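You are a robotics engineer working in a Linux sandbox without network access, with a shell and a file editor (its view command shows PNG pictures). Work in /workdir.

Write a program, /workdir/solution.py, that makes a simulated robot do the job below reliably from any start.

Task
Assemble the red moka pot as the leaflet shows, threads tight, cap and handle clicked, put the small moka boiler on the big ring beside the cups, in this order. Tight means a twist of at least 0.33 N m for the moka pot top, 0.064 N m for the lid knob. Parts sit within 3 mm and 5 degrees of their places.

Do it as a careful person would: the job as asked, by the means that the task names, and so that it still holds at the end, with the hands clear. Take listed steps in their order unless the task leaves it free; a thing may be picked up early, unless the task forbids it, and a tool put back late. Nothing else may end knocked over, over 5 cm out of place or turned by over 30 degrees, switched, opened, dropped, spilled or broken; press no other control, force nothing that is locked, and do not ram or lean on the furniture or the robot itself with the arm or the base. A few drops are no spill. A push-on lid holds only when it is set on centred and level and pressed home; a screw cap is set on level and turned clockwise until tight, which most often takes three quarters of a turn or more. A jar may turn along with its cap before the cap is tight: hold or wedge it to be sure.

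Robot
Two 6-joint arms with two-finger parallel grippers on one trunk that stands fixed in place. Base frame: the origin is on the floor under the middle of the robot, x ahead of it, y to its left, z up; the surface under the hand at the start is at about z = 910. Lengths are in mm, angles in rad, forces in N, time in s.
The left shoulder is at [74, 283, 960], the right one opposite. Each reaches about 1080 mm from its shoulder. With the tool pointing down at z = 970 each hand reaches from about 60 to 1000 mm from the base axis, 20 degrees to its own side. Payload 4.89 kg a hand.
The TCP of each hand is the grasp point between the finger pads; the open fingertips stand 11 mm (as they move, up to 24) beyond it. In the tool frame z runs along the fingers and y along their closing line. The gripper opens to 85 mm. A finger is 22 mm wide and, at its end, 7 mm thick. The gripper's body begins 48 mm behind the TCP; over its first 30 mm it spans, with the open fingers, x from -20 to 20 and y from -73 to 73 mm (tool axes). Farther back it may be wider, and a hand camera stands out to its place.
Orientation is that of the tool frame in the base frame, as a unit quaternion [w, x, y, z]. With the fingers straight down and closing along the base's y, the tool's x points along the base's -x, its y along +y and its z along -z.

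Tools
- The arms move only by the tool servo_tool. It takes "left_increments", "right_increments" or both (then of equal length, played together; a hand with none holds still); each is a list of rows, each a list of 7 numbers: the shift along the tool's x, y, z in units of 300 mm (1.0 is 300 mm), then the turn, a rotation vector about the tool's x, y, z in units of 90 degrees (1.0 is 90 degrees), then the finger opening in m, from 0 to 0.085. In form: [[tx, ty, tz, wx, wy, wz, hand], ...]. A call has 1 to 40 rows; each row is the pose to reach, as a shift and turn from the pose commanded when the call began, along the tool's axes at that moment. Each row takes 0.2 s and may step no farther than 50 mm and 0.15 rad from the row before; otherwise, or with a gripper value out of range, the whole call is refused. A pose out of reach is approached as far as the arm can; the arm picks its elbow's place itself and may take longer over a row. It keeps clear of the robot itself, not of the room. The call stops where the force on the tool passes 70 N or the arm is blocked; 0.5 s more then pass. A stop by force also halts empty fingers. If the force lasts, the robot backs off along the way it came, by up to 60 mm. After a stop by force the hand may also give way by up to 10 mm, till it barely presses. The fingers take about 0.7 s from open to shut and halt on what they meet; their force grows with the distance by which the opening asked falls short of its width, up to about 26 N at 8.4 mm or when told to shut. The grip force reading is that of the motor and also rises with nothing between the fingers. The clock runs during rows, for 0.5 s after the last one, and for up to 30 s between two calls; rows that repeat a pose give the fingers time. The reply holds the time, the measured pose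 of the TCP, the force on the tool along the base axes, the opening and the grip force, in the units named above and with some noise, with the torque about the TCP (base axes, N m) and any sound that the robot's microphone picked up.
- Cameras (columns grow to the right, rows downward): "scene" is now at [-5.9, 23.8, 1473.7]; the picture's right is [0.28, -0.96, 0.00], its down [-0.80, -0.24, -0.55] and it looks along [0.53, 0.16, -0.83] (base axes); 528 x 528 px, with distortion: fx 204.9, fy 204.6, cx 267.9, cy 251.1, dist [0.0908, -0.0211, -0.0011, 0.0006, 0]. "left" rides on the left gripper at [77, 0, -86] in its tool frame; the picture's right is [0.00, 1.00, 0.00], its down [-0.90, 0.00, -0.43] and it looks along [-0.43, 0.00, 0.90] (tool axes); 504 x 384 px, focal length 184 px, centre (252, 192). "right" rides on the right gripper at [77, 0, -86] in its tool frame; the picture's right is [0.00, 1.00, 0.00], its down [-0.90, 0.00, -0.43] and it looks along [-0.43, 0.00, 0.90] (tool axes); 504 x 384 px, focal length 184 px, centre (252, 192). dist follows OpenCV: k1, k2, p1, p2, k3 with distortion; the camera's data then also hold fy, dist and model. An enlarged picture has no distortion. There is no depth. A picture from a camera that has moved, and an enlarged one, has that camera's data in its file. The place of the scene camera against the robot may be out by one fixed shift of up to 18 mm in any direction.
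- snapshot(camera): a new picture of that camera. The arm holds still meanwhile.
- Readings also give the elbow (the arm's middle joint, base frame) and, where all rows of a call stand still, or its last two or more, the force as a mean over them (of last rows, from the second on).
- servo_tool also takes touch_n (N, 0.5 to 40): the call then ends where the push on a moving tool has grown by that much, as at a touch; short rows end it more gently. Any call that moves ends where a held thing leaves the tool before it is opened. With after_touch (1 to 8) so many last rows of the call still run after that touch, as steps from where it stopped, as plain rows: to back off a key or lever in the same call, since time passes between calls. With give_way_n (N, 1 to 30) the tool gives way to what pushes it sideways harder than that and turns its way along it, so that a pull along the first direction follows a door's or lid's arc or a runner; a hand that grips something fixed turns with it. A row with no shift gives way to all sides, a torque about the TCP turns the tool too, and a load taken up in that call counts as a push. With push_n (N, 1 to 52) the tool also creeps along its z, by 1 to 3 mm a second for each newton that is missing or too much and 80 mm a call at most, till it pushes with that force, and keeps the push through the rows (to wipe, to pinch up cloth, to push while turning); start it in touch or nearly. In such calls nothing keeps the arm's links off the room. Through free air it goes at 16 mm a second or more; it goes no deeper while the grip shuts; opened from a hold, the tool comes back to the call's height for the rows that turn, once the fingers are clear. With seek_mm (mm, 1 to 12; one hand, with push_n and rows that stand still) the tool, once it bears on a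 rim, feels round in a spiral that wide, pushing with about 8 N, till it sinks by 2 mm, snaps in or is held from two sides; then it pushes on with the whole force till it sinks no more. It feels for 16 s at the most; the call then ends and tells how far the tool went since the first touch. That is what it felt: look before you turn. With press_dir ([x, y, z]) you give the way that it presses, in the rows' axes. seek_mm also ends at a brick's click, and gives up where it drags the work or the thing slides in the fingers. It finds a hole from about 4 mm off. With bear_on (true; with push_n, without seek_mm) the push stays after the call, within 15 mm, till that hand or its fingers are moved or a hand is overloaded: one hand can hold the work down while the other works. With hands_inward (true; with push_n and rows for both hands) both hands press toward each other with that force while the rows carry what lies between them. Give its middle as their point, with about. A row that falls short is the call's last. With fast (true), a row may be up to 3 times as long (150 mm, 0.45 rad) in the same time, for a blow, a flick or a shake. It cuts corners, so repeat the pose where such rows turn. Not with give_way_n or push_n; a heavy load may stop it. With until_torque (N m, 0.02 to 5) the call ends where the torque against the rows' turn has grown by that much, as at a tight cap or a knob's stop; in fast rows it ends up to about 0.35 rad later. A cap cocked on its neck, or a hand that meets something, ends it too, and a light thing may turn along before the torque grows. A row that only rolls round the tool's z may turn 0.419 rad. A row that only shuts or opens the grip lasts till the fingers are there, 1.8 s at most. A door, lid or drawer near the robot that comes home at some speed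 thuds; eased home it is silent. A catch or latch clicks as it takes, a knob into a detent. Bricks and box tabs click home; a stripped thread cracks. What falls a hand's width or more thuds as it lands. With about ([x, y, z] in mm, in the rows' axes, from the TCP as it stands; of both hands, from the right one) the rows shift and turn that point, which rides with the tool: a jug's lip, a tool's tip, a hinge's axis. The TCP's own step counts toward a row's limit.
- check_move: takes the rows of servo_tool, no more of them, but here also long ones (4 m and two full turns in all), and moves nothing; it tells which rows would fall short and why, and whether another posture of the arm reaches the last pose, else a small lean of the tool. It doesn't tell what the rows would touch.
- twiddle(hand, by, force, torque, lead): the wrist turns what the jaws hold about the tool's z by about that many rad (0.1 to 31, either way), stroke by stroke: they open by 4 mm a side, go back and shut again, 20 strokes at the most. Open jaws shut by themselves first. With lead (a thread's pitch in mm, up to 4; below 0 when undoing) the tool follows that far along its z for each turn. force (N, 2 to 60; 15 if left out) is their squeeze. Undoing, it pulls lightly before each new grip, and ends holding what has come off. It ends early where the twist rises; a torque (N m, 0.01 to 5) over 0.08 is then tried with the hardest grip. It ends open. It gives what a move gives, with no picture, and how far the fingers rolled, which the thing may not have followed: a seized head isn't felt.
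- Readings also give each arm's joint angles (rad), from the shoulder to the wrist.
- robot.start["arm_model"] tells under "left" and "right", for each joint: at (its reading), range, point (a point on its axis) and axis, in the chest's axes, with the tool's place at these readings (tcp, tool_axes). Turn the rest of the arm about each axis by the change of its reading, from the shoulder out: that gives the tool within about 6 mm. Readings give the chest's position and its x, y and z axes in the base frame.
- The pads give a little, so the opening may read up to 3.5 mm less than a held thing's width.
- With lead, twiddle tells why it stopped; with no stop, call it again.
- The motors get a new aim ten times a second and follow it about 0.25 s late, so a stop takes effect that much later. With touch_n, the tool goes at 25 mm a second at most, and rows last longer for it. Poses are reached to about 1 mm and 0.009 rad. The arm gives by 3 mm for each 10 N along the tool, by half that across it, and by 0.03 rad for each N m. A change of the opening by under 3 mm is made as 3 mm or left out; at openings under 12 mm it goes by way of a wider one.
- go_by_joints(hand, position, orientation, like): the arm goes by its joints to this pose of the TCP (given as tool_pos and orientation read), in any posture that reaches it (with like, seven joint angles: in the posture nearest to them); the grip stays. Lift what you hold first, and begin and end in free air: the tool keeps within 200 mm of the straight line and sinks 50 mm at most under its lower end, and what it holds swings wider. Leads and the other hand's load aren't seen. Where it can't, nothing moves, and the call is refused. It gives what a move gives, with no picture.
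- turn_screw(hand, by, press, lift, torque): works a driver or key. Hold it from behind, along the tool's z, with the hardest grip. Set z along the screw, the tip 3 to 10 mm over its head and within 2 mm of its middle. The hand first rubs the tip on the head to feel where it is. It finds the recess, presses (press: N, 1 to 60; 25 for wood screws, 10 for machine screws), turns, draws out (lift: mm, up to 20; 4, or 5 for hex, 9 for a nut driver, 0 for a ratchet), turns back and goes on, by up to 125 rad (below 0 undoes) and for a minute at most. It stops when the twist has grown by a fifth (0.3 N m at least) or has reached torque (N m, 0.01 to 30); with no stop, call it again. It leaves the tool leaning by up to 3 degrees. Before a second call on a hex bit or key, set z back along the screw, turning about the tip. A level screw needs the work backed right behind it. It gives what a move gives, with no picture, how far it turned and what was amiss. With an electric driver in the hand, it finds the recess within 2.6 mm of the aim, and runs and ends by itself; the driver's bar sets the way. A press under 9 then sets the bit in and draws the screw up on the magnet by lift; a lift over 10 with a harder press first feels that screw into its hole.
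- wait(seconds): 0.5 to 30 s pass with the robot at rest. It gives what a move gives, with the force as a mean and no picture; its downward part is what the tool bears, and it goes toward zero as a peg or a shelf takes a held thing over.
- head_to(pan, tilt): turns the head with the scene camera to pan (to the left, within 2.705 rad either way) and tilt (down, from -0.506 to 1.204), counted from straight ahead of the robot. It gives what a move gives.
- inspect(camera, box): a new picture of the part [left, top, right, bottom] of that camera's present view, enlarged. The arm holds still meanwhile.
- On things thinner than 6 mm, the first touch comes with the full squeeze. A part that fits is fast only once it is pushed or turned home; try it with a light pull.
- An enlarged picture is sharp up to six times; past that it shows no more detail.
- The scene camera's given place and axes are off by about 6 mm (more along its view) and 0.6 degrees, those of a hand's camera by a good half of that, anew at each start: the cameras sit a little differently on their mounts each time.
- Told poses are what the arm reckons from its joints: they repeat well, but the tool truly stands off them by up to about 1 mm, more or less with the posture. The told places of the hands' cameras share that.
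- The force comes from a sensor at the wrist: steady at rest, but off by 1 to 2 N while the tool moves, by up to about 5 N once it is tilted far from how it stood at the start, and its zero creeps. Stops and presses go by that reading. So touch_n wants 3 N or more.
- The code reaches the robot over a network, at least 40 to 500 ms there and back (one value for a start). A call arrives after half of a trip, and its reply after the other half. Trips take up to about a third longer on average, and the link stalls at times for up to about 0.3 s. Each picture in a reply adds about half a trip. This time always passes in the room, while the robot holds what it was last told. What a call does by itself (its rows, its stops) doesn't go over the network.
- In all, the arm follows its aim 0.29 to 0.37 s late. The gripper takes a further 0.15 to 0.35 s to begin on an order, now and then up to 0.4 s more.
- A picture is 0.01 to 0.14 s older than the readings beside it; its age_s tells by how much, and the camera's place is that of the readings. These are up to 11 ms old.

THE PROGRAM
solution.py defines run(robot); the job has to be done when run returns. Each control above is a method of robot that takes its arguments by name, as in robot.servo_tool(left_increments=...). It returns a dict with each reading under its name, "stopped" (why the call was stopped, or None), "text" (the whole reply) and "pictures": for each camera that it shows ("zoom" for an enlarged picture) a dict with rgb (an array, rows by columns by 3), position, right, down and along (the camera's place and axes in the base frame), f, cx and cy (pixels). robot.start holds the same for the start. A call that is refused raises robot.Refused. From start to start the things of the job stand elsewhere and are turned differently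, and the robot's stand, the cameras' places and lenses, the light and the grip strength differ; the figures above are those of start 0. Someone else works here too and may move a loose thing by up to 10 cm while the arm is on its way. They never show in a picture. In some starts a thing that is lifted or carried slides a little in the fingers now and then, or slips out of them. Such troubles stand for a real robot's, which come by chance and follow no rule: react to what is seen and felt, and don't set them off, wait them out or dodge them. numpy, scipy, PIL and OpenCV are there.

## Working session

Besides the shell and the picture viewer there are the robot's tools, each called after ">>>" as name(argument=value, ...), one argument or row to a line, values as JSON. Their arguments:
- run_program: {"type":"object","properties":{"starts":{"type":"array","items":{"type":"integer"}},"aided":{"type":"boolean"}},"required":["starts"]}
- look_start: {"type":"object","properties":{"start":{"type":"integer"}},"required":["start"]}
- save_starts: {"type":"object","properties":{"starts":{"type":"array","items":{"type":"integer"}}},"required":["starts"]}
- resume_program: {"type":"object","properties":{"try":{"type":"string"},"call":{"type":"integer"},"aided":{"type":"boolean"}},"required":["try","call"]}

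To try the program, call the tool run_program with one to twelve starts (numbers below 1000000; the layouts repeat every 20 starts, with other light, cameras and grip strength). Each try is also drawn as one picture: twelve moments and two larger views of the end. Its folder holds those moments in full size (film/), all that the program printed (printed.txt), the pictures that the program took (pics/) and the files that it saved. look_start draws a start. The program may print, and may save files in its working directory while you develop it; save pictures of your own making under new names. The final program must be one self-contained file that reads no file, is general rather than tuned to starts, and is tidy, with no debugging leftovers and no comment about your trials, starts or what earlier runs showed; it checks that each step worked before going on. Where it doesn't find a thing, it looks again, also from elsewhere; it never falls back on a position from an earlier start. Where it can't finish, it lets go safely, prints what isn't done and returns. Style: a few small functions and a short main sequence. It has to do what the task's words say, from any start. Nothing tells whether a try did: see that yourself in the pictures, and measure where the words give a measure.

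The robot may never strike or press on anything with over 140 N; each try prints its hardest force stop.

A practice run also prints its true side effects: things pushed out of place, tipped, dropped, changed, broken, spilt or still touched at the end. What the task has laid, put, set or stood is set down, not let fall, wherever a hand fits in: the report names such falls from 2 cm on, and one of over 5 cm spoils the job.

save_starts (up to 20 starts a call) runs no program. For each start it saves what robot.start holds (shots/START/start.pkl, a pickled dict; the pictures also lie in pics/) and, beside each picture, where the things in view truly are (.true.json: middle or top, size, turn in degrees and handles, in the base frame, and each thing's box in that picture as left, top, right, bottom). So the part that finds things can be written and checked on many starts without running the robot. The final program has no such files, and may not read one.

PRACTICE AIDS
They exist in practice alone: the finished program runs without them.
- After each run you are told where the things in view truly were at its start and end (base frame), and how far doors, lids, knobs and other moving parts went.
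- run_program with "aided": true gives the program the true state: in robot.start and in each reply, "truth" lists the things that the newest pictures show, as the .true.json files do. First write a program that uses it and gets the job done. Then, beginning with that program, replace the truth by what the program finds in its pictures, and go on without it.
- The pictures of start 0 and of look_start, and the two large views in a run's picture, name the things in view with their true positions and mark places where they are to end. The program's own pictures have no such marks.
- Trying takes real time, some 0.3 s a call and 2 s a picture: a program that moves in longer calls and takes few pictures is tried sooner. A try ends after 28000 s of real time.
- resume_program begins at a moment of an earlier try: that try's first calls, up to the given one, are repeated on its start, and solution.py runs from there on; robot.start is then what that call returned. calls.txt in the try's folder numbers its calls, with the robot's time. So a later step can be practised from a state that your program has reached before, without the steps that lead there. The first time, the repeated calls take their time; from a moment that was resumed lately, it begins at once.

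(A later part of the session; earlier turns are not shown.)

View /workdir/runs/037_start5/film.png

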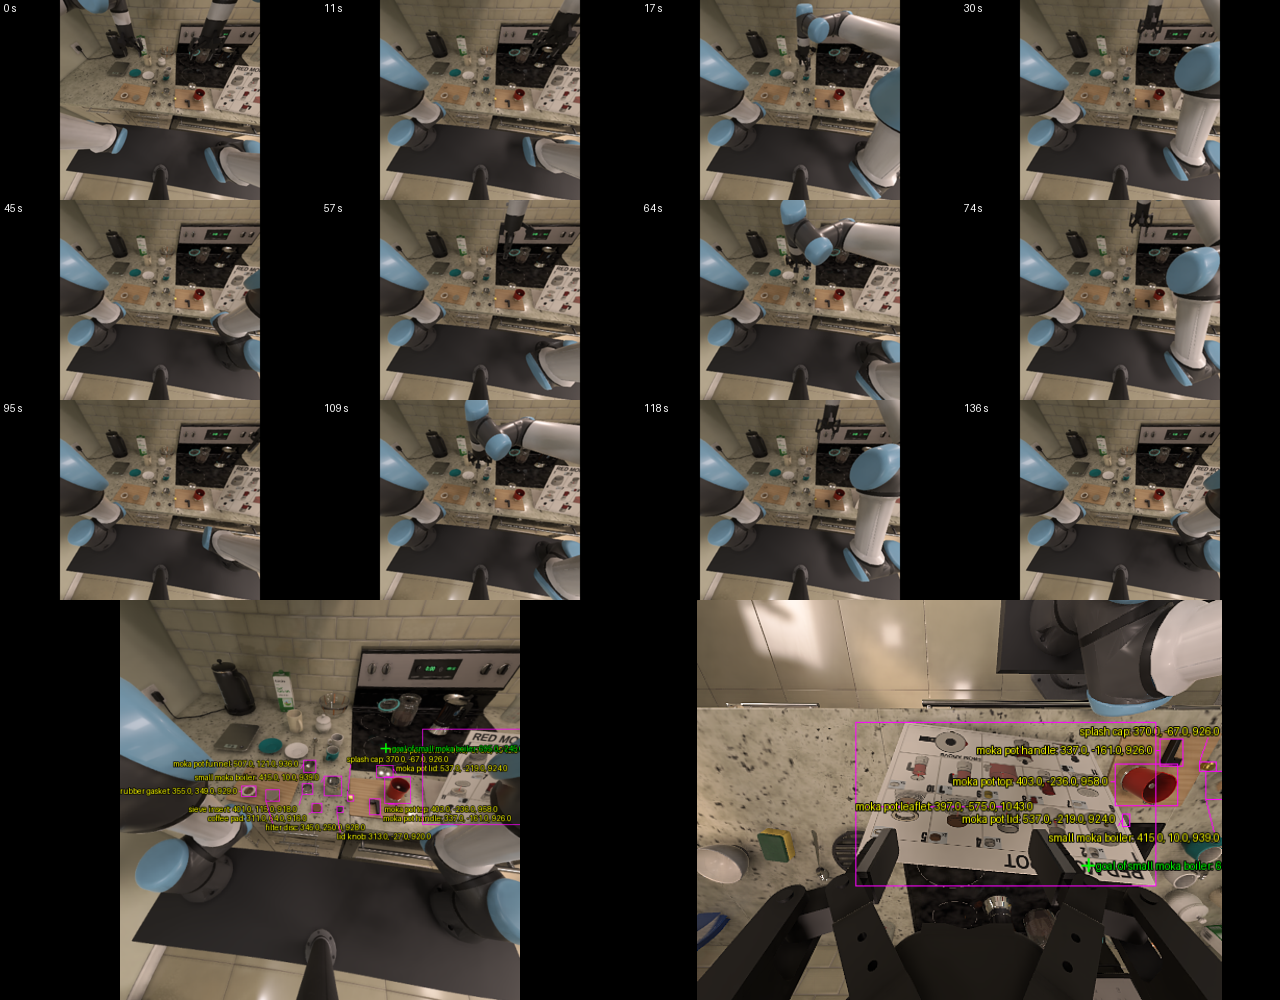

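```bash
cd /workdir; ls; wc -l fin/*; cat fin/f_arm.py
```

```text
cal.pkl
cal1.py
cal2.py
cal3.py
col1.py
det1.py
det2.py
dev_collect.py
dev_common.py
dev_log.py
dev_x1.py
devlib.py
ds.py
fin
fin_031
fit1.py
fit2.py
fl1.py
mk.sh
mk2.sh
mont.py
off.py
ortho.py
pics
prof.py
prof2.py
rs.sh
runs
rz.py
shots
solution.py
src
start0
t_close.py
t_col.py
t_cov.py
t_cup.py
t_det.py
t_map.py
t_ring.py
t_s.py
trace.txt
truths.py
   85 fin/a_geometry.py
  107 fin/b_shapes.py
  265 fin/c_vision.py
  120 fin/d_parts.py
   80 fin/e_scene.py
  269 fin/f_arm.py
   62 fin/g_search.py
  377 fin/h_job.py
 1365 total


# ---------------------------------------------------------------- the arms

CAMERA = Pose([77, 0, -86], turn(Y * -0.443) @ np.c_[Y, -X, Z])
FOCAL, IMAGE = 184.4, np.array([504, 384])
WIDE_BOX = [110, 0, 394, 216]   # the part of a hand camera's view that the fingers leave free
WRIST = 242     # behind the TCP
ROLL_LIMIT = 2.98
HOVER = 50


def hand_points(opening):
    """Points on the outside of the gripper and its camera, in the tool frame."""
    end, half = finger_reach(max(0, opening - 12)), opening / 2
    finger = np.array([(11, half, end), (11, half + 7, end), (11, half + 13.5, end - 7), (14, half + 18, end - 37),
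                       (20, 63 + opening / 8.5, -48), (20, 0, -48)])
    finger = np.concatenate([np.linspace(a, b, 4) for a, b in zip(finger, finger[1:])])
    return np.concatenate([*(finger * (x, y, 1) for x in (-1, 0, 1) for y in (-1, 1)),
                           list(itertools.product((-58, 45, 75, 107), (-25, 0, 25), (-76, -120))),
                           *(55 * circle(8) - Z * z for z in (110, 200))])


class Arm:
    def __init__(self, robot, side, scene):
        self.robot, self.side, self.scene = robot, side, scene
        self.mirror = np.array([1, 1 if side == "right" else -1, 1])
        self.base = np.array([60, -420, 960]) * self.mirror
        self.home = Pose((60, -900, 1300) if side == "right" else (330, 600, 1300), DOWN)
        self.other_shoulder = np.array((175, 350) if side == "right" else (190, -457))
        self.mount, self.white = np.zeros(6), 0.0
        self.load = None    # the part in the hand, and its pose in the tool frame
        self.snapped = False
        self.read(robot.start)
        self.aim, self.asked = self.tool, min(85, self.opening)     # what the arm was last told

    def read(self, reply):
        w, x, y, z = reply[self.side + "_orientation"]
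        self.tool = Pose(reply[self.side + "_tool_pos"], Rotation.from_quat([x, y, z, w]).as_matrix())
        self.force, self.torque = (np.array(reply[f"{self.side}_ft_{name}"]) for name in ("force", "torque"))
        self.opening = reply[self.side + "_opening"]
        self.snapped |= any(f"heard: {sound}" in reply["text"] for sound in ("snap", "click"))

    def held(self):
        return self.tool @ self.load[1]

    # ---- reach and room

    def posture(self, tool):
        """Last joint's angle, which falls while tightening, and points along the arm; None if out of reach."""
        z, x = tool.axis * self.mirror, tool.R[:, 0] * self.mirror
        wrist = (tool.p - self.base) * self.mirror - WRIST * z
        if length(wrist[:2]) < 220:
            return None
        pan = math.atan2(wrist[1], wrist[0]) - math.asin(134 / length(wrist[:2]))
        ahead, aside = turn(Z * pan).T[:2]
        link = unit(np.cross(z, aside))
        end = wrist - 100 * link - 134 * aside
        if not 200 < length(end) < 806:
            return None
        bend = math.acos((length(end) ** 2 + 425 ** 2 - 392 ** 2) / (2 * 425 * length(end)))
        elbow = 425 * turn(aside * -bend) @ unit(end)
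        points = np.concatenate([np.linspace(elbow, end, 7), [wrist - 100 * link, wrist]])
        roll = math.atan2(-x @ np.cross(z, link), -x @ link) * -self.mirror[1]
        return roll, points * self.mirror + self.base

    def reaches(self, tool):
        posture = self.posture(tool)
        return bool(posture) and abs(posture[0]) < ROLL_LIMIT and length(tool.p[:2] - self.other_shoulder) > 260

    def within_reach(self, tool):
        """The pose, or the nearest one at its height that the arm reaches."""
        outward = (tool.p - self.base) * (1, 1, 0)
        for shift in range(0, 300, 10):
            moved = tool + unit(outward) * (shift if length(outward) < 500 else -shift)
            if self.posture(moved):
                return moved
        raise Trouble(f"the {self.side} arm cannot reach {tool.p.round()}")

    def body(self, tool, opening):
        """Points on the hand and on the underside of the arm."""
        links = self.posture(self.within_reach(tool))[1]
        return np.r_[tool(hand_points(opening)), links - 55 * Z, (links[:, None] + 50 * circle(6) - 30 * Z).reshape(-1, 3)]

    def laden(self, tool):
        """The same, with what the hand holds."""
        load = (tool @ self.load[1])(self.load[0].shape.corners) if self.load else np.zeros((0, 3))
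        return np.r_[self.body(tool, self.asked), load]

    def choose(self, options, opening, without=()):
        """Of options (penalty, tool pose, ...), the one in reach that leaves the hand most room, with its cost."""
        tight, wide = self.scene.heights(without), self.scene.heights(without, 12)

        def cost(penalty, tool):
            points = self.body(tool, opening)
            return (penalty + 3 * max(0, self.scene.overlap(tight, points) + 1) + 2 * self.scene.crowding(points)
                    + 0.2 * np.clip(self.scene.overlap(wide, points), 0, 15)
                    + 0.1 * length(turn_vector(self.tool.R.T @ tool.R)))

        return min(((cost(penalty, tool), tool, *rest) for penalty, tool, *rest in options
                    if self.reaches(tool) and self.reaches(tool.back(HOVER))),
                   key=lambda option: option[0], default=(math.inf, None, None))

    # ---- moves

    def play(self, poses, **options):
        """One call through the poses; tells whether a touch or a torque that options ask for ended it."""
        rows = [[*(step.p / 300), *(turn_vector(step.R) / (math.pi / 2)), self.asked / 1000]
                for step in (self.aim.inverse() @ pose for pose in poses)]
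        try:
            reply = self.robot.servo_tool(**{self.side + "_increments": rows}, **options)
        except self.robot.Refused as refusal:
            raise Trouble(str(refusal)) from None
        self.read(reply)
        self.reckon(poses[-1])
        stopped = reply["stopped"]
        if stopped and "left the tool" in stopped:
            self.let_go_of()
            raise Trouble("it slipped out of the fingers")
        if stopped and not options:
            raise Trouble(stopped)
        return bool(stopped)

    def reckon(self, goal):
        """Rows count from the commanded pose; the tool stands within about 1 mm of it unless it was held up."""
        off = goal.inverse() @ self.tool
        shift, twist = (np.where(abs(error) > limit, error, error * gain)
                        for error, limit, gain in ((off.p, 1.6, 0.3), (turn_vector(off.R), 0.02, 0.1)))
        self.aim = goal @ Pose(shift, turn(twist))

    def let_go_of(self):
        """Books what the hand held as lying where it is now."""
        if self.load:
            self.scene.things[self.load[0]] = self.held()
        self.load = None

    def path(self, start, goal, step):
        """Poses along a straight line, turning the way round that the last joint allows."""
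        vector = turn_vector(start.R.T @ goal.R)

        def at(t, spin=0.0):
            return Pose(start.p + (goal.p - start.p) * t, start.R @ turn(vector * t) @ turn(Z * spin * t))

        rolls = np.unwrap([posture[0] for t in np.linspace(0, 1, 12) if (posture := self.posture(at(t)))] or [0])
        spin = math.copysign(math.tau, rolls[-1]) if abs(rolls[-1]) > math.pi else 0.0
        angle = length(vector + spin * Z) + (length(vector[:2]) / 2 if spin else 0)
        count = max(1, math.ceil(length(goal.p - start.p) / step), math.ceil(angle / 0.14))
        return [at((k + 1) / count, spin) for k in range(count)]

    def move(self, goal, step=45, **options):
        poses = self.path(self.aim, goal, step) + ([] if options else [goal])
        return any(self.play(poses[k:k + 30], **options) for k in range(0, len(poses), 30))

    def settle(self, goal, step=20):
        """Goes to goal as closely as the joints allow."""
        for _ in range(4):
            self.move(goal, step)
            if length(self.tool.p - goal.p) < 1 and length(turn_vector(self.tool.R.T @ goal.R)) < 0.012:
                return
        if length(self.tool.p - goal.p) > 2.5:
            raise Trouble(f"the {self.side} arm does not get to {goal.p.round()}")

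    def feel(self, way, touch=4, slow=8):
        """Goes straight by way, creeping for the last slow mm, unless it touches something; tells if it did."""
        end = self.aim + way
        if length(way) > slow + 2 and self.move(end + unit(way) * -slow, 5, touch_n=touch):
            return True
        return self.move(end, 2, touch_n=touch)

    def roll(self, angle, count, **options):
        """Turns clockwise on the spot, in count steps."""
        self.play([self.aim @ Pose(R=turn(Z * angle * (k + 1) / count)) for k in range(count)], **options)

    def ease(self):
        """Takes the push off what the hand bears on."""
        for _ in range(4):
            if self.force[2] > 3:
                self.move(self.aim + Z * 0.4 * self.force[2], 5)

    def grip(self, opening):
        self.asked = min(85, max(0, opening))
        self.play([self.aim])

    def close_on(self, tool, width, squeeze, approach):
        """Comes in along the fingers from approach mm back, and grips."""
        self.settle(tool.back(approach))
        if self.feel(tool.p - self.aim.p):
            if length(tool.p - self.tool.p) > 3:
                raise Trouble("the fingers land on something")
            self.move(self.aim.back(1.5))
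        self.grip(width - squeeze)
        if abs(self.opening - width + 0.5) > 4.5:
            self.grip(width + 12)
            raise Trouble("the fingers do not close on the thing as they should")

    def release(self, opening):
        """Lets go of what stands on something, and draws the fingers out."""
        self.ease()
        thing, pose = self.load[0], self.held()
        self.let_go_of()
        self.grip(opening)
        depth = ((self.tool(Z * finger_reach(self.opening)) - pose(thing.shape.corners)) @ self.tool.axis).max()
        self.move(self.aim.back(max(depth, 0) + 15), 15)

    def withdraw(self):
        """Backs out of whatever the hand was at."""
        if self.tool.p[2] < 1130:
            self.move(self.within_reach(self.aim + Z * 45 if self.load else self.aim.back(45)), 15)

    def upright(self):
        """The tool's orientation, pointing straight down."""
        return swing(self.aim.axis, -Z) @ self.aim.R

    def travel(self, goal, opening=None, step=45):
        """Goes to goal, passing over everything that stands on the way."""
        heights = self.scene.ceiling()
        height = min(self.aim.p[2], goal.p[2])
        while True:
            start, end = (self.within_reach(pose + Z * max(0, height - pose.p[2])) for pose in (self.aim, goal))
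            poses = [start, *self.path(start, end, 25)]
            if height > 1300 or all(self.scene.overlap(heights, self.laden(pose)) < 0 for pose in poses):
                break
            height += 15
        for via in (start, end):
            if length(via.p - self.tool.p) > 3 and length(via.p - goal.p) > 3:
                self.move(via, step)
            self.asked = self.asked if opening is None else min(85, opening)
        self.move(goal, step)

    def park(self):
        if length(self.tool.p - self.home.p) > 10:
            self.travel(self.home)

    # ---- looks

    def picture(self, box):
        return self.robot.inspect(camera=self.side, box=[float(edge) for edge in box])["pictures"]["zoom"]

    def view(self, picture):
        return View(picture, self.mount, self.white, (self.tool, self.opening))

    def look(self, point, size):
        """An enlarged view, size mm high, round point."""
        x, y, depth = (self.tool @ CAMERA).inverse()(point)
        half = np.clip(size * FOCAL / depth / IMAGE[1], 1 / 6, 0.9) * IMAGE / 2
        centre = np.clip(IMAGE / 2 + FOCAL * np.array([x, y]) / depth, half, IMAGE - half)
        return self.view(self.picture([*(centre - half), *(centre + half)]))

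    def viewpoints(self, point, R, distance):
        """Two poses with orientation R from which the camera sees point from well apart."""
        heights, poses = self.scene.ceiling(), []
        for x, y in itertools.product((-0.12, -0.45, 0.2), (-0.45, 0, 0.45)):
            ray = R @ unit((x, y, 1))
            for far in distance + np.arange(0, 200, 25):
                tool = Pose(point - ray * far - R @ CAMERA.p, R)
                if self.reaches(tool) and self.scene.overlap(heights, self.laden(tool)) < 0:
                    poses.append((ray, far * (1 + abs(x + 0.12) * (2.5 if self.load else 1)), tool))
                    break
        if len(poses) < 2:
            raise Trouble(f"the {self.side} arm cannot look at {point.round()}")
        pair = max(itertools.combinations(poses, 2), key=lambda p: length(p[0][0] - p[1][0]) / (p[0][1] + p[1][1]))
        return sorted((tool for *_, tool in pair), key=lambda tool: length(tool.p - self.tool.p))

    def look_twice(self, point, size, R, distance=190):
        views = []
        for tool in self.viewpoints(point, R, distance):
            self.travel(tool)
            views.append(self.look(point, size))
        return views
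```

```bash
cd /workdir; cat fin/h_job.py
```

```text
# ---------------------------------------------------------------- the job

ATTEMPTS = 8
LEANS = 0, 0.18, -0.18, 0.35, -0.35, 0.52, -0.52
NUDGES = np.r_[np.zeros((1, 3)), circle(6)[[0, 3, 1, 4, 2, 5]]]
SPINS = [Pose(R=turn(Z * angle)) for angle in np.arange(24) * math.tau / 24]


def tool_at(pose, hold, width):
    """The tool's pose for a hold on a thing that lies at pose."""
    return (pose @ hold).back(finger_reach(width))


class Job:
    def __init__(self, robot):
        self.scene = Scene()
        self.things = self.scene.things
        self.arms = self.left, self.right = [Arm(robot, side, self.scene) for side in ("left", "right")]
        self.built, self.pot, self.ring = [BOILER], BOILER, None
        self.attempt, self.random, self.zero = 0, np.random.default_rng(0), 0.0

    def other(self, arm):
        return self.right if arm is self.left else self.left

    def persist(self, step, *args):
        """Repeats a step until it has worked."""
        for self.attempt in range(ATTEMPTS):
            try:
                return step(*args)
            except Trouble as trouble:
                problem = str(trouble)
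                print(f"{problem}; trying again")
                for arm in self.arms:
                    arm.withdraw()
        raise Trouble(problem)

    # ---- looking

    def look_over(self, calibrating=False):
        """Wide views of the whole counter from both hands."""
        views = []
        for arm in self.right, self.left:
            self.other(arm).park()
            pictures, shift = [], self.random.uniform(-30, 30, 3) * (1, 1, 0) * min(self.attempt, 1)
            for *place, tilt, yaw in SURVEY[arm.side]:
                tool = Pose(place + shift, pointing(X * tilt - Z, yaw))
                arm.travel(tool)
                pictures.append(arm.picture(WIDE_BOX))
            if calibrating:
                arm.mount, arm.white = calibrate(pictures), counter_colour(pictures)
            views += [View(picture, arm.mount, arm.white) for picture in pictures]
        return views

    def survey(self):
        """Maps the counter and finds the leaflet, the parts, the cups and the ring."""
        for arm in self.arms:
            arm.move(arm.aim + Z * max(0, 1280 - arm.tool.p[2]))
        views = self.look_over(calibrating=True)
        self.scene.map_surfaces(views)
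        pose, score = best(flat_sightings(LEAFLET_CORNER, views, ((280, 700), (-650, -150)),
                                          np.arange(-0.35, 0.36, 0.05), COUNTER))
        if score < SEEN:
            raise Trouble("the leaflet is not to be seen")
        self.things[LEAFLET] = pose
        find(self.scene, [*PARTS, *CUPS], views, AREA)
        missing = [part for part in PARTS if part not in self.things]
        find(self.scene, missing, views, AREA, tumbled=missing)
        cups = [self.things[cup].p for cup in CUPS if cup in self.things]
        rings = [pose for pose, score in flat_sightings(RING, views, ((560, 1050), (-800, 200)), [0], COUNTER + 2)
                 if score > SURE and any(length(pose.p - cup) < 400 for cup in cups)]
        if not rings or BOILER not in self.things:
            raise Trouble("the boiler or the big ring beside the cups is not to be seen")
        self.ring = min(rings, key=lambda ring: length(ring.p - np.mean(cups, 0)))

    def look_for(self, thing, arm):
        """Searches for a thing that is not where it was: round that place first, then everywhere."""
        if thing in self.things:
            place = np.r_[self.things.pop(thing).p[:2], COUNTER]
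            views = []
            for shift in circle(4) * 70:
                tool = arm.within_reach(Pose(place + shift + (30, 0, 260), DOWN))
                arm.travel(tool)
                views.append(View(arm.picture(WIDE_BOX), arm.mount, arm.white))
            area = [(max(low, middle - 160), middle + 160) for middle, (low, _) in zip(place, AREA)]
            find(self.scene, [thing], views, area, tumbled=[thing])
        if thing not in self.things:
            in_hand = [arm.load[0] for arm in self.arms if arm.load]
            loose = [part for part in (self.pot, *PARTS[len(self.built):], *CUPS) if part not in in_hand]
            find(self.scene, loose, self.look_over(), AREA, tumbled=[thing], by_colour=self.attempt < ATTEMPTS / 2)

    def place_of(self, thing):
        if thing not in self.things:
            self.look_for(thing, self.left)
        if thing not in self.things:
            raise Trouble(f"the {thing.name} is not to be seen")
        return self.things[thing]

    def locate(self, thing, arm, views, shape=None):
        """Books the thing where close views show it; if they do not, looks for it and starts the step anew."""
        pose, score = fit_thing(thing, views, self.things[thing], shape=shape)
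        if score < SURE:
            pose, score = fit_thing(thing, views, self.things[thing], 8, 0.25, shape, blur=3, starts=64)
        newest = Outline(shape or thing.shape, views[-1:], pose).score(np.zeros((1, 3)), 0.5)[0]
        if min(score, newest) < SEEN:
            self.look_for(thing, arm)
            raise Trouble(f"the {thing.name} was not where it had been seen")
        self.things[thing] = pose
        return pose

    def check_hold(self, arm):
        """Measures how the held thing lies in the hand."""
        thing, pose = arm.load[0], arm.held()
        view = arm.look(pose(thing.shape.middle), thing.shape.size + 24)
        close = fit(thing.shape, [view], pose, (1, 0.5, 1, 0.02, 0.05, 0.02), arm.tool.R, blur=1)
        far = fit(thing.shape, [view], pose, (5, 1, 5, 0.06, 0.25, 0.1), arm.tool.R, starts=64)
        pose, score = far if far[1] > close[1] + 0.05 else close
        if score < SEEN:
            arm.let_go_of()
            arm.grip(thing.width + 12)
            raise Trouble(f"the {thing.name} is not in the hand")
        arm.load = thing, arm.tool.inverse() @ pose

    # ---- taking and setting down

    def grasps(self, thing, arm, goal):
        """Options (penalty, tool pose, hold) for taking the thing where it lies and bringing it to goal."""
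        for hold, lean in itertools.product(thing.holds, LEANS):
            if abs(lean) <= thing.lean:
                hold = hold @ Pose(-5 * Z, turn(Y * lean)) @ Pose(Z * (5 + 4 * abs(lean)))
                tool = tool_at(self.things[thing], hold, thing.width)
                if tool.axis[2] < -0.6 and (goal is None or any(
                        arm.reaches(tool_at(goal @ spin, hold, thing.width) + Z * 40) for spin in SPINS[::2])):
                    yield 10 * abs(lean) + self.attempt * self.random.random(), tool, hold

    def take(self, thing, goal, favourite):
        """Picks the thing up and gives the arm that holds it."""
        pose, opening, size = self.place_of(thing), min(85, thing.width + 12), 1.25 * thing.shape.size + 20

        def plan(arms):
            cost, tool, hold, arm = min(((*arm.choose(self.grasps(thing, arm, goal), opening, [thing]), arm)
                                         for arm in arms), key=lambda plan: plan[0] - 6 * (plan[3] is favourite))
            if tool is None:
                del self.things[thing]
                raise Trouble(f"the {thing.name} is out of reach")
            return arm, tool, hold

        arm, tool, hold = plan(self.arms)
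        self.other(arm).park()
        arm.asked = opening
        views = arm.look_twice(pose(thing.shape.middle), size, tool.R)
        pose = self.locate(thing, arm, views)
        arm, tool, hold = plan([arm])
        arm.travel(tool.back(HOVER))
        pose = self.locate(thing, arm, views + [arm.look(pose(thing.shape.middle), size)])
        arm.close_on(tool_at(pose, hold, thing.width), thing.width, thing.squeeze, HOVER - 8)
        inside = arm.tool.inverse() @ self.things.pop(thing)
        arm.load = thing, inside + Y * -inside(hold.p)[1]
        arm.move(arm.aim + Z * 15, 5)
        return arm

    def set_down(self, arm, goal):
        """Stands what the arm holds at goal, turned any way that suits the hand."""
        self.check_hold(arm)
        thing, inside = arm.load
        tool = arm.choose([(0, goal @ spin @ inside.inverse(), spin) for spin in SPINS], arm.asked)[1]
        if tool is None:
            raise Trouble(f"{goal.p.round()} is out of reach")
        arm.travel(tool + Z * 15)
        arm.settle(tool + Z * 12)
        if not arm.feel(Z * -24, slow=24):
            raise Trouble(f"the {thing.name} finds no ground")
        arm.release(thing.width + 10)

    # ---- assembling

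    def seat_of(self, part, arm, R):
        """Looks at the pot with the tool turned to R and gives the part's seat."""
        point = self.place_of(self.pot)(part.seat.p * (0.5, 0.5, 0) + Z * max(50, part.entered - 5))
        views = arm.look_twice(point, 110, R)
        pot = self.locate(self.pot, arm, views).upright()
        host = fit(among(part.host, self.built), views, pot @ part.host.seat,
                   (1, 1, 0, 0, 0, 0.03 * part.host.keyed), blur=1)[0]
        return host @ part.host.seat.inverse() @ part.seat

    def put_in(self, arm, part):
        """Lowers the held part into its seat, feeling round for it if it lands on a rim, and lets go."""
        self.other(arm).park()
        self.check_hold(arm)
        seat = self.place_of(self.pot).upright() @ part.seat
        spins = SPINS[:1] if part is HANDLE else SPINS
        _, tool, spin = arm.choose([(0, seat @ spin @ arm.load[1].inverse(), spin) for spin in spins], arm.asked,
                                   [self.pot])
        if tool is None:
            raise Trouble("the pot is out of reach")
        seat = self.seat_of(part, arm, tool.R) @ spin
        entry = part.entered - part.seat.p[2]
        clear = max(entry + 25, 70 - part.seat.p[2])
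        arm.travel(seat @ arm.load[1].inverse() + Z * (clear + 15))
        self.check_hold(arm)
        tool = seat @ arm.load[1].inverse()
        arm.settle(tool + Z * clear)
        if arm.feel(Z * (entry + 9 - clear), slow=0):
            raise Trouble(f"the {part.name} lands on something")
        for nudge in NUDGES:
            arm.settle(tool + nudge + Z * (entry + 9), 8)
            if not arm.feel(Z * -(entry + 13), slow=40):
                raise Trouble(f"the {part.name} meets nothing at its seat")
            if arm.held().p[2] - seat.p[2] < entry:
                return arm.release(arm.opening + 7)
            arm.move(arm.aim + Z * 6)
        raise Trouble(f"the {part.name} does not go in")

    def sits(self, part, arm, loose=0.0):
        """Whether the part is seen at its seat, or up to loose above it; books it where it is seen."""
        seat = self.place_of(self.pot).upright() @ part.seat
        start = self.things[part].upright() if part is TOP else seat
        views = arm.look_twice(seat(part.shape.middle * (1, 1, 0) + Z * 0.8 * part.shape.height),
                               part.shape.size + 35, pointing(yaw=0) if arm.load else arm.upright())
        pose, score = fit_thing(part, views, Pose(seat.p + Z * loose / 2, start.R), 2, 0.1, among(part, self.built))
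        if score < SEEN:
            return False
        self.things[part] = pose
        off = pose.p - seat.p
        return pose.tilt < 0.06 and length(off[:2]) < 5 and -2.5 < off[2] < loose + 1.6

    def hand_over(self, giver):
        """The handle lies flat: one hand offers it, and the other takes it by its socket."""
        taker = self.other(giver)
        self.check_hold(giver)
        R = pointing((Y - Z) * giver.mirror, math.pi / 2 * giver.mirror[1])
        giver.travel(Pose((450, -40, 1080), R) @ Pose(-giver.load[1].p))
        self.check_hold(giver)
        seat = self.place_of(self.pot).upright() @ HANDLE.seat
        holds = [hold for hold in SOCKET_HOLDS
                 if all(taker.reaches(tool_at(pose, hold, SOCKET_WIDTH)) for pose in (seat, giver.held()))]
        if not holds:
            raise Trouble("the handle cannot be handed over")
        pose, views = giver.held(), []
        tool = tool_at(pose, holds[0], SOCKET_WIDTH)
        taker.travel(tool.back(130), SOCKET_WIDTH + 14)
        for shift in (-50, -30, -70), (-10, 40, -70), (0, 0, -35):
            taker.settle(tool @ Pose(shift), 45)
            views.append(taker.look(pose((10, 0, -5)), 85))
        pose, score = fit(HANDLE.shape, views, pose, (2, 2, 2, 0.05, 0.05, 0.05))
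        if score < SEEN:
            taker.move(tool.back(130))
            raise Trouble("the handle is not seen in the other hand")
        taker.close_on(tool_at(pose, holds[0], SOCKET_WIDTH), SOCKET_WIDTH, SOCKET_WIDTH, 22)
        inside = taker.tool.inverse() @ pose
        giver.load, taker.load = None, (HANDLE, inside + Y * -inside(holds[0].p)[1])
        giver.grip(HANDLE.width + 12)
        giver.move(giver.aim.back(90), 20)
        return taker

    def click(self, arm, part, point, R, pushes):
        """Presses on the part with the closed fingers until it is heard to snap home."""
        tool = Pose(self.things[part].upright()(point), R).back(finger_reach(0))
        arm.travel(tool.back(25), 0)
        arm.settle(tool.back(8))
        if not arm.feel(Z * -14, slow=14):
            raise Trouble(f"the {part.name} is not there to be pressed")
        for push in pushes:
            if not arm.snapped:
                arm.play([arm.aim] * 4, push_n=push)
        arm.ease()
        arm.move(arm.aim + Z * 30)
        if not arm.snapped:
            raise Trouble(f"the {part.name} does not click")

    def regrip(self, arm, part):
        """Takes the seated part from straight above, with the last joint wound back as far as it goes."""
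        holds = across(62, (0,)) if part is TOP else part.holds
        tools = [tool_at(self.things[part].upright(), hold, part.width) for hold in holds]
        tool = max(filter(arm.reaches, tools), key=lambda tool: arm.posture(tool)[0], default=None)
        if tool is None:
            raise Trouble(f"the {part.name} is out of reach")
        arm.travel(Pose(tool.back(32).p, arm.upright()), part.width + 10)
        angle = arm.posture(arm.aim)[0] - arm.posture(tool)[0]
        arm.roll(angle, int(abs(angle) / 0.4) + 1)
        arm.settle(tool.back(26))
        self.zero = arm.torque[2]
        if arm.feel(Z * -26):
            raise Trouble(f"the fingers land on the {part.name}")
        if part is TOP:
            arm.grip(72)
            arm.feel(Z * -45, 5, slow=15)
        arm.grip(part.width - part.squeeze - 4)
        if not -5 < arm.opening - part.width < 8:
            raise Trouble(f"the fingers do not close on the {part.name}")
        arm.load = part, arm.tool.inverse() @ self.things.pop(part).upright()

    def screw(self, arm, part, push, stroke, tight, strokes):
        """Turns the part, pressed down so that the rest holds still, until the twist twice comes to tight."""
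        firm = 0
        for _ in range(strokes):
            if arm.load and arm.posture(arm.tool)[0] < stroke - ROLL_LIMIT:
                arm.release(part.width + 10)
            if not arm.load:
                self.regrip(arm, part)
            arm.roll(stroke, 5, push_n=push)
            firm = firm + 1 if arm.torque[2] - self.zero > tight else 0
            if firm == 2:
                return True
        return False

    def face_robot(self, arm):
        """Turns the pot, held by its top, so that the post faces the robot."""
        arm.ease()
        post = arm.held().R[:, 0]
        angles = math.pi - math.atan2(post[1], post[0]) + np.array([0, 0.2, -0.2])
        tools = [Pose(arm.aim.p, turn(Z * angle) @ arm.aim.R) for angle in angles]
        arm.move(next(filter(arm.reaches, tools), arm.aim))

    def fasten(self, arm, part):
        """Clicks or screws a seated part home."""
        if part is CAP:
            return self.click(arm, part, Z * 16, arm.upright(), (12, 16, 20, 24, 30))
        if part is HANDLE:
            return self.click(arm, part, (6.5, 0, 15.5), arm.upright(), (8, 12, 16, 20, 24, 28, 32))
        try:
            if part is TOP:
                self.screw(arm, part, 8, 0.7, 0.11, 17)
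                tight = self.screw(arm, part, 46, 0.1, 0.42, 8) or self.screw(arm, part, 52, 0.1, 0.4, 8)
                self.face_robot(arm)
            else:
                tight = self.screw(arm, part, 10, 0.7, 0.08, 40)
        finally:
            if arm.load:
                arm.release(part.width + 10)
        if not tight:
            raise Trouble(f"the {part.name} does not get tight")

    def install(self, part):
        """One step of the leaflet."""
        arm = next((arm for arm in self.arms if arm.load and arm.load[0] is part), None)
        if arm or not self.on_pot(part):
            seat = self.place_of(self.pot).upright() @ part.seat
            arm = arm or (self.take(part, None, self.right) if part is HANDLE else self.take(part, seat, self.left))
            if part is HANDLE and abs(arm.load[1].axis[2]) < 0.7:
                arm = self.hand_over(arm)
            arm.snapped = False
            self.put_in(arm, part)
        else:
            arm = self.left if length(self.right.tool.p - self.right.home.p) < 10 else self.right
        if not self.sits(part, arm, part.loose):
            raise Trouble(f"the {part.name} does not sit right")
        if part.loose:
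            self.fasten(arm, part)
            if not self.sits(part, arm):
                raise Trouble(f"the {part.name} is not home")
        pose, pot = self.things.pop(part), self.things.pop(self.pot)
        self.built.append(part)
        self.pot = assembly(self.built)
        self.things[self.pot] = pose @ part.seat.inverse() if part is TOP else pot

    def on_pot(self, part):
        return part in self.things and length(self.things[part].p - self.place_of(self.pot)(part.seat.p)) < 12

    def carry(self):
        """Stands the pot in the middle of the ring."""
        arm = next((arm for arm in self.arms if arm.load), None) or self.take(self.pot, self.ring, self.right)
        self.set_down(arm, self.ring)
        pose = self.locate(self.pot, arm, arm.look_twice(self.things[self.pot](Z * 110), 140, arm.upright()))
        if length((pose.p - self.ring.p)[:2]) > 3 or pose.tilt > 0.05:
            raise Trouble("the pot is not in the middle of the ring")


def run(robot):
    job = Job(robot)
    job.persist(job.survey)
    for part in PARTS[1:]:
        job.persist(job.install, part)
    job.persist(job.carry)
    for arm in job.arms:
        arm.park()
```

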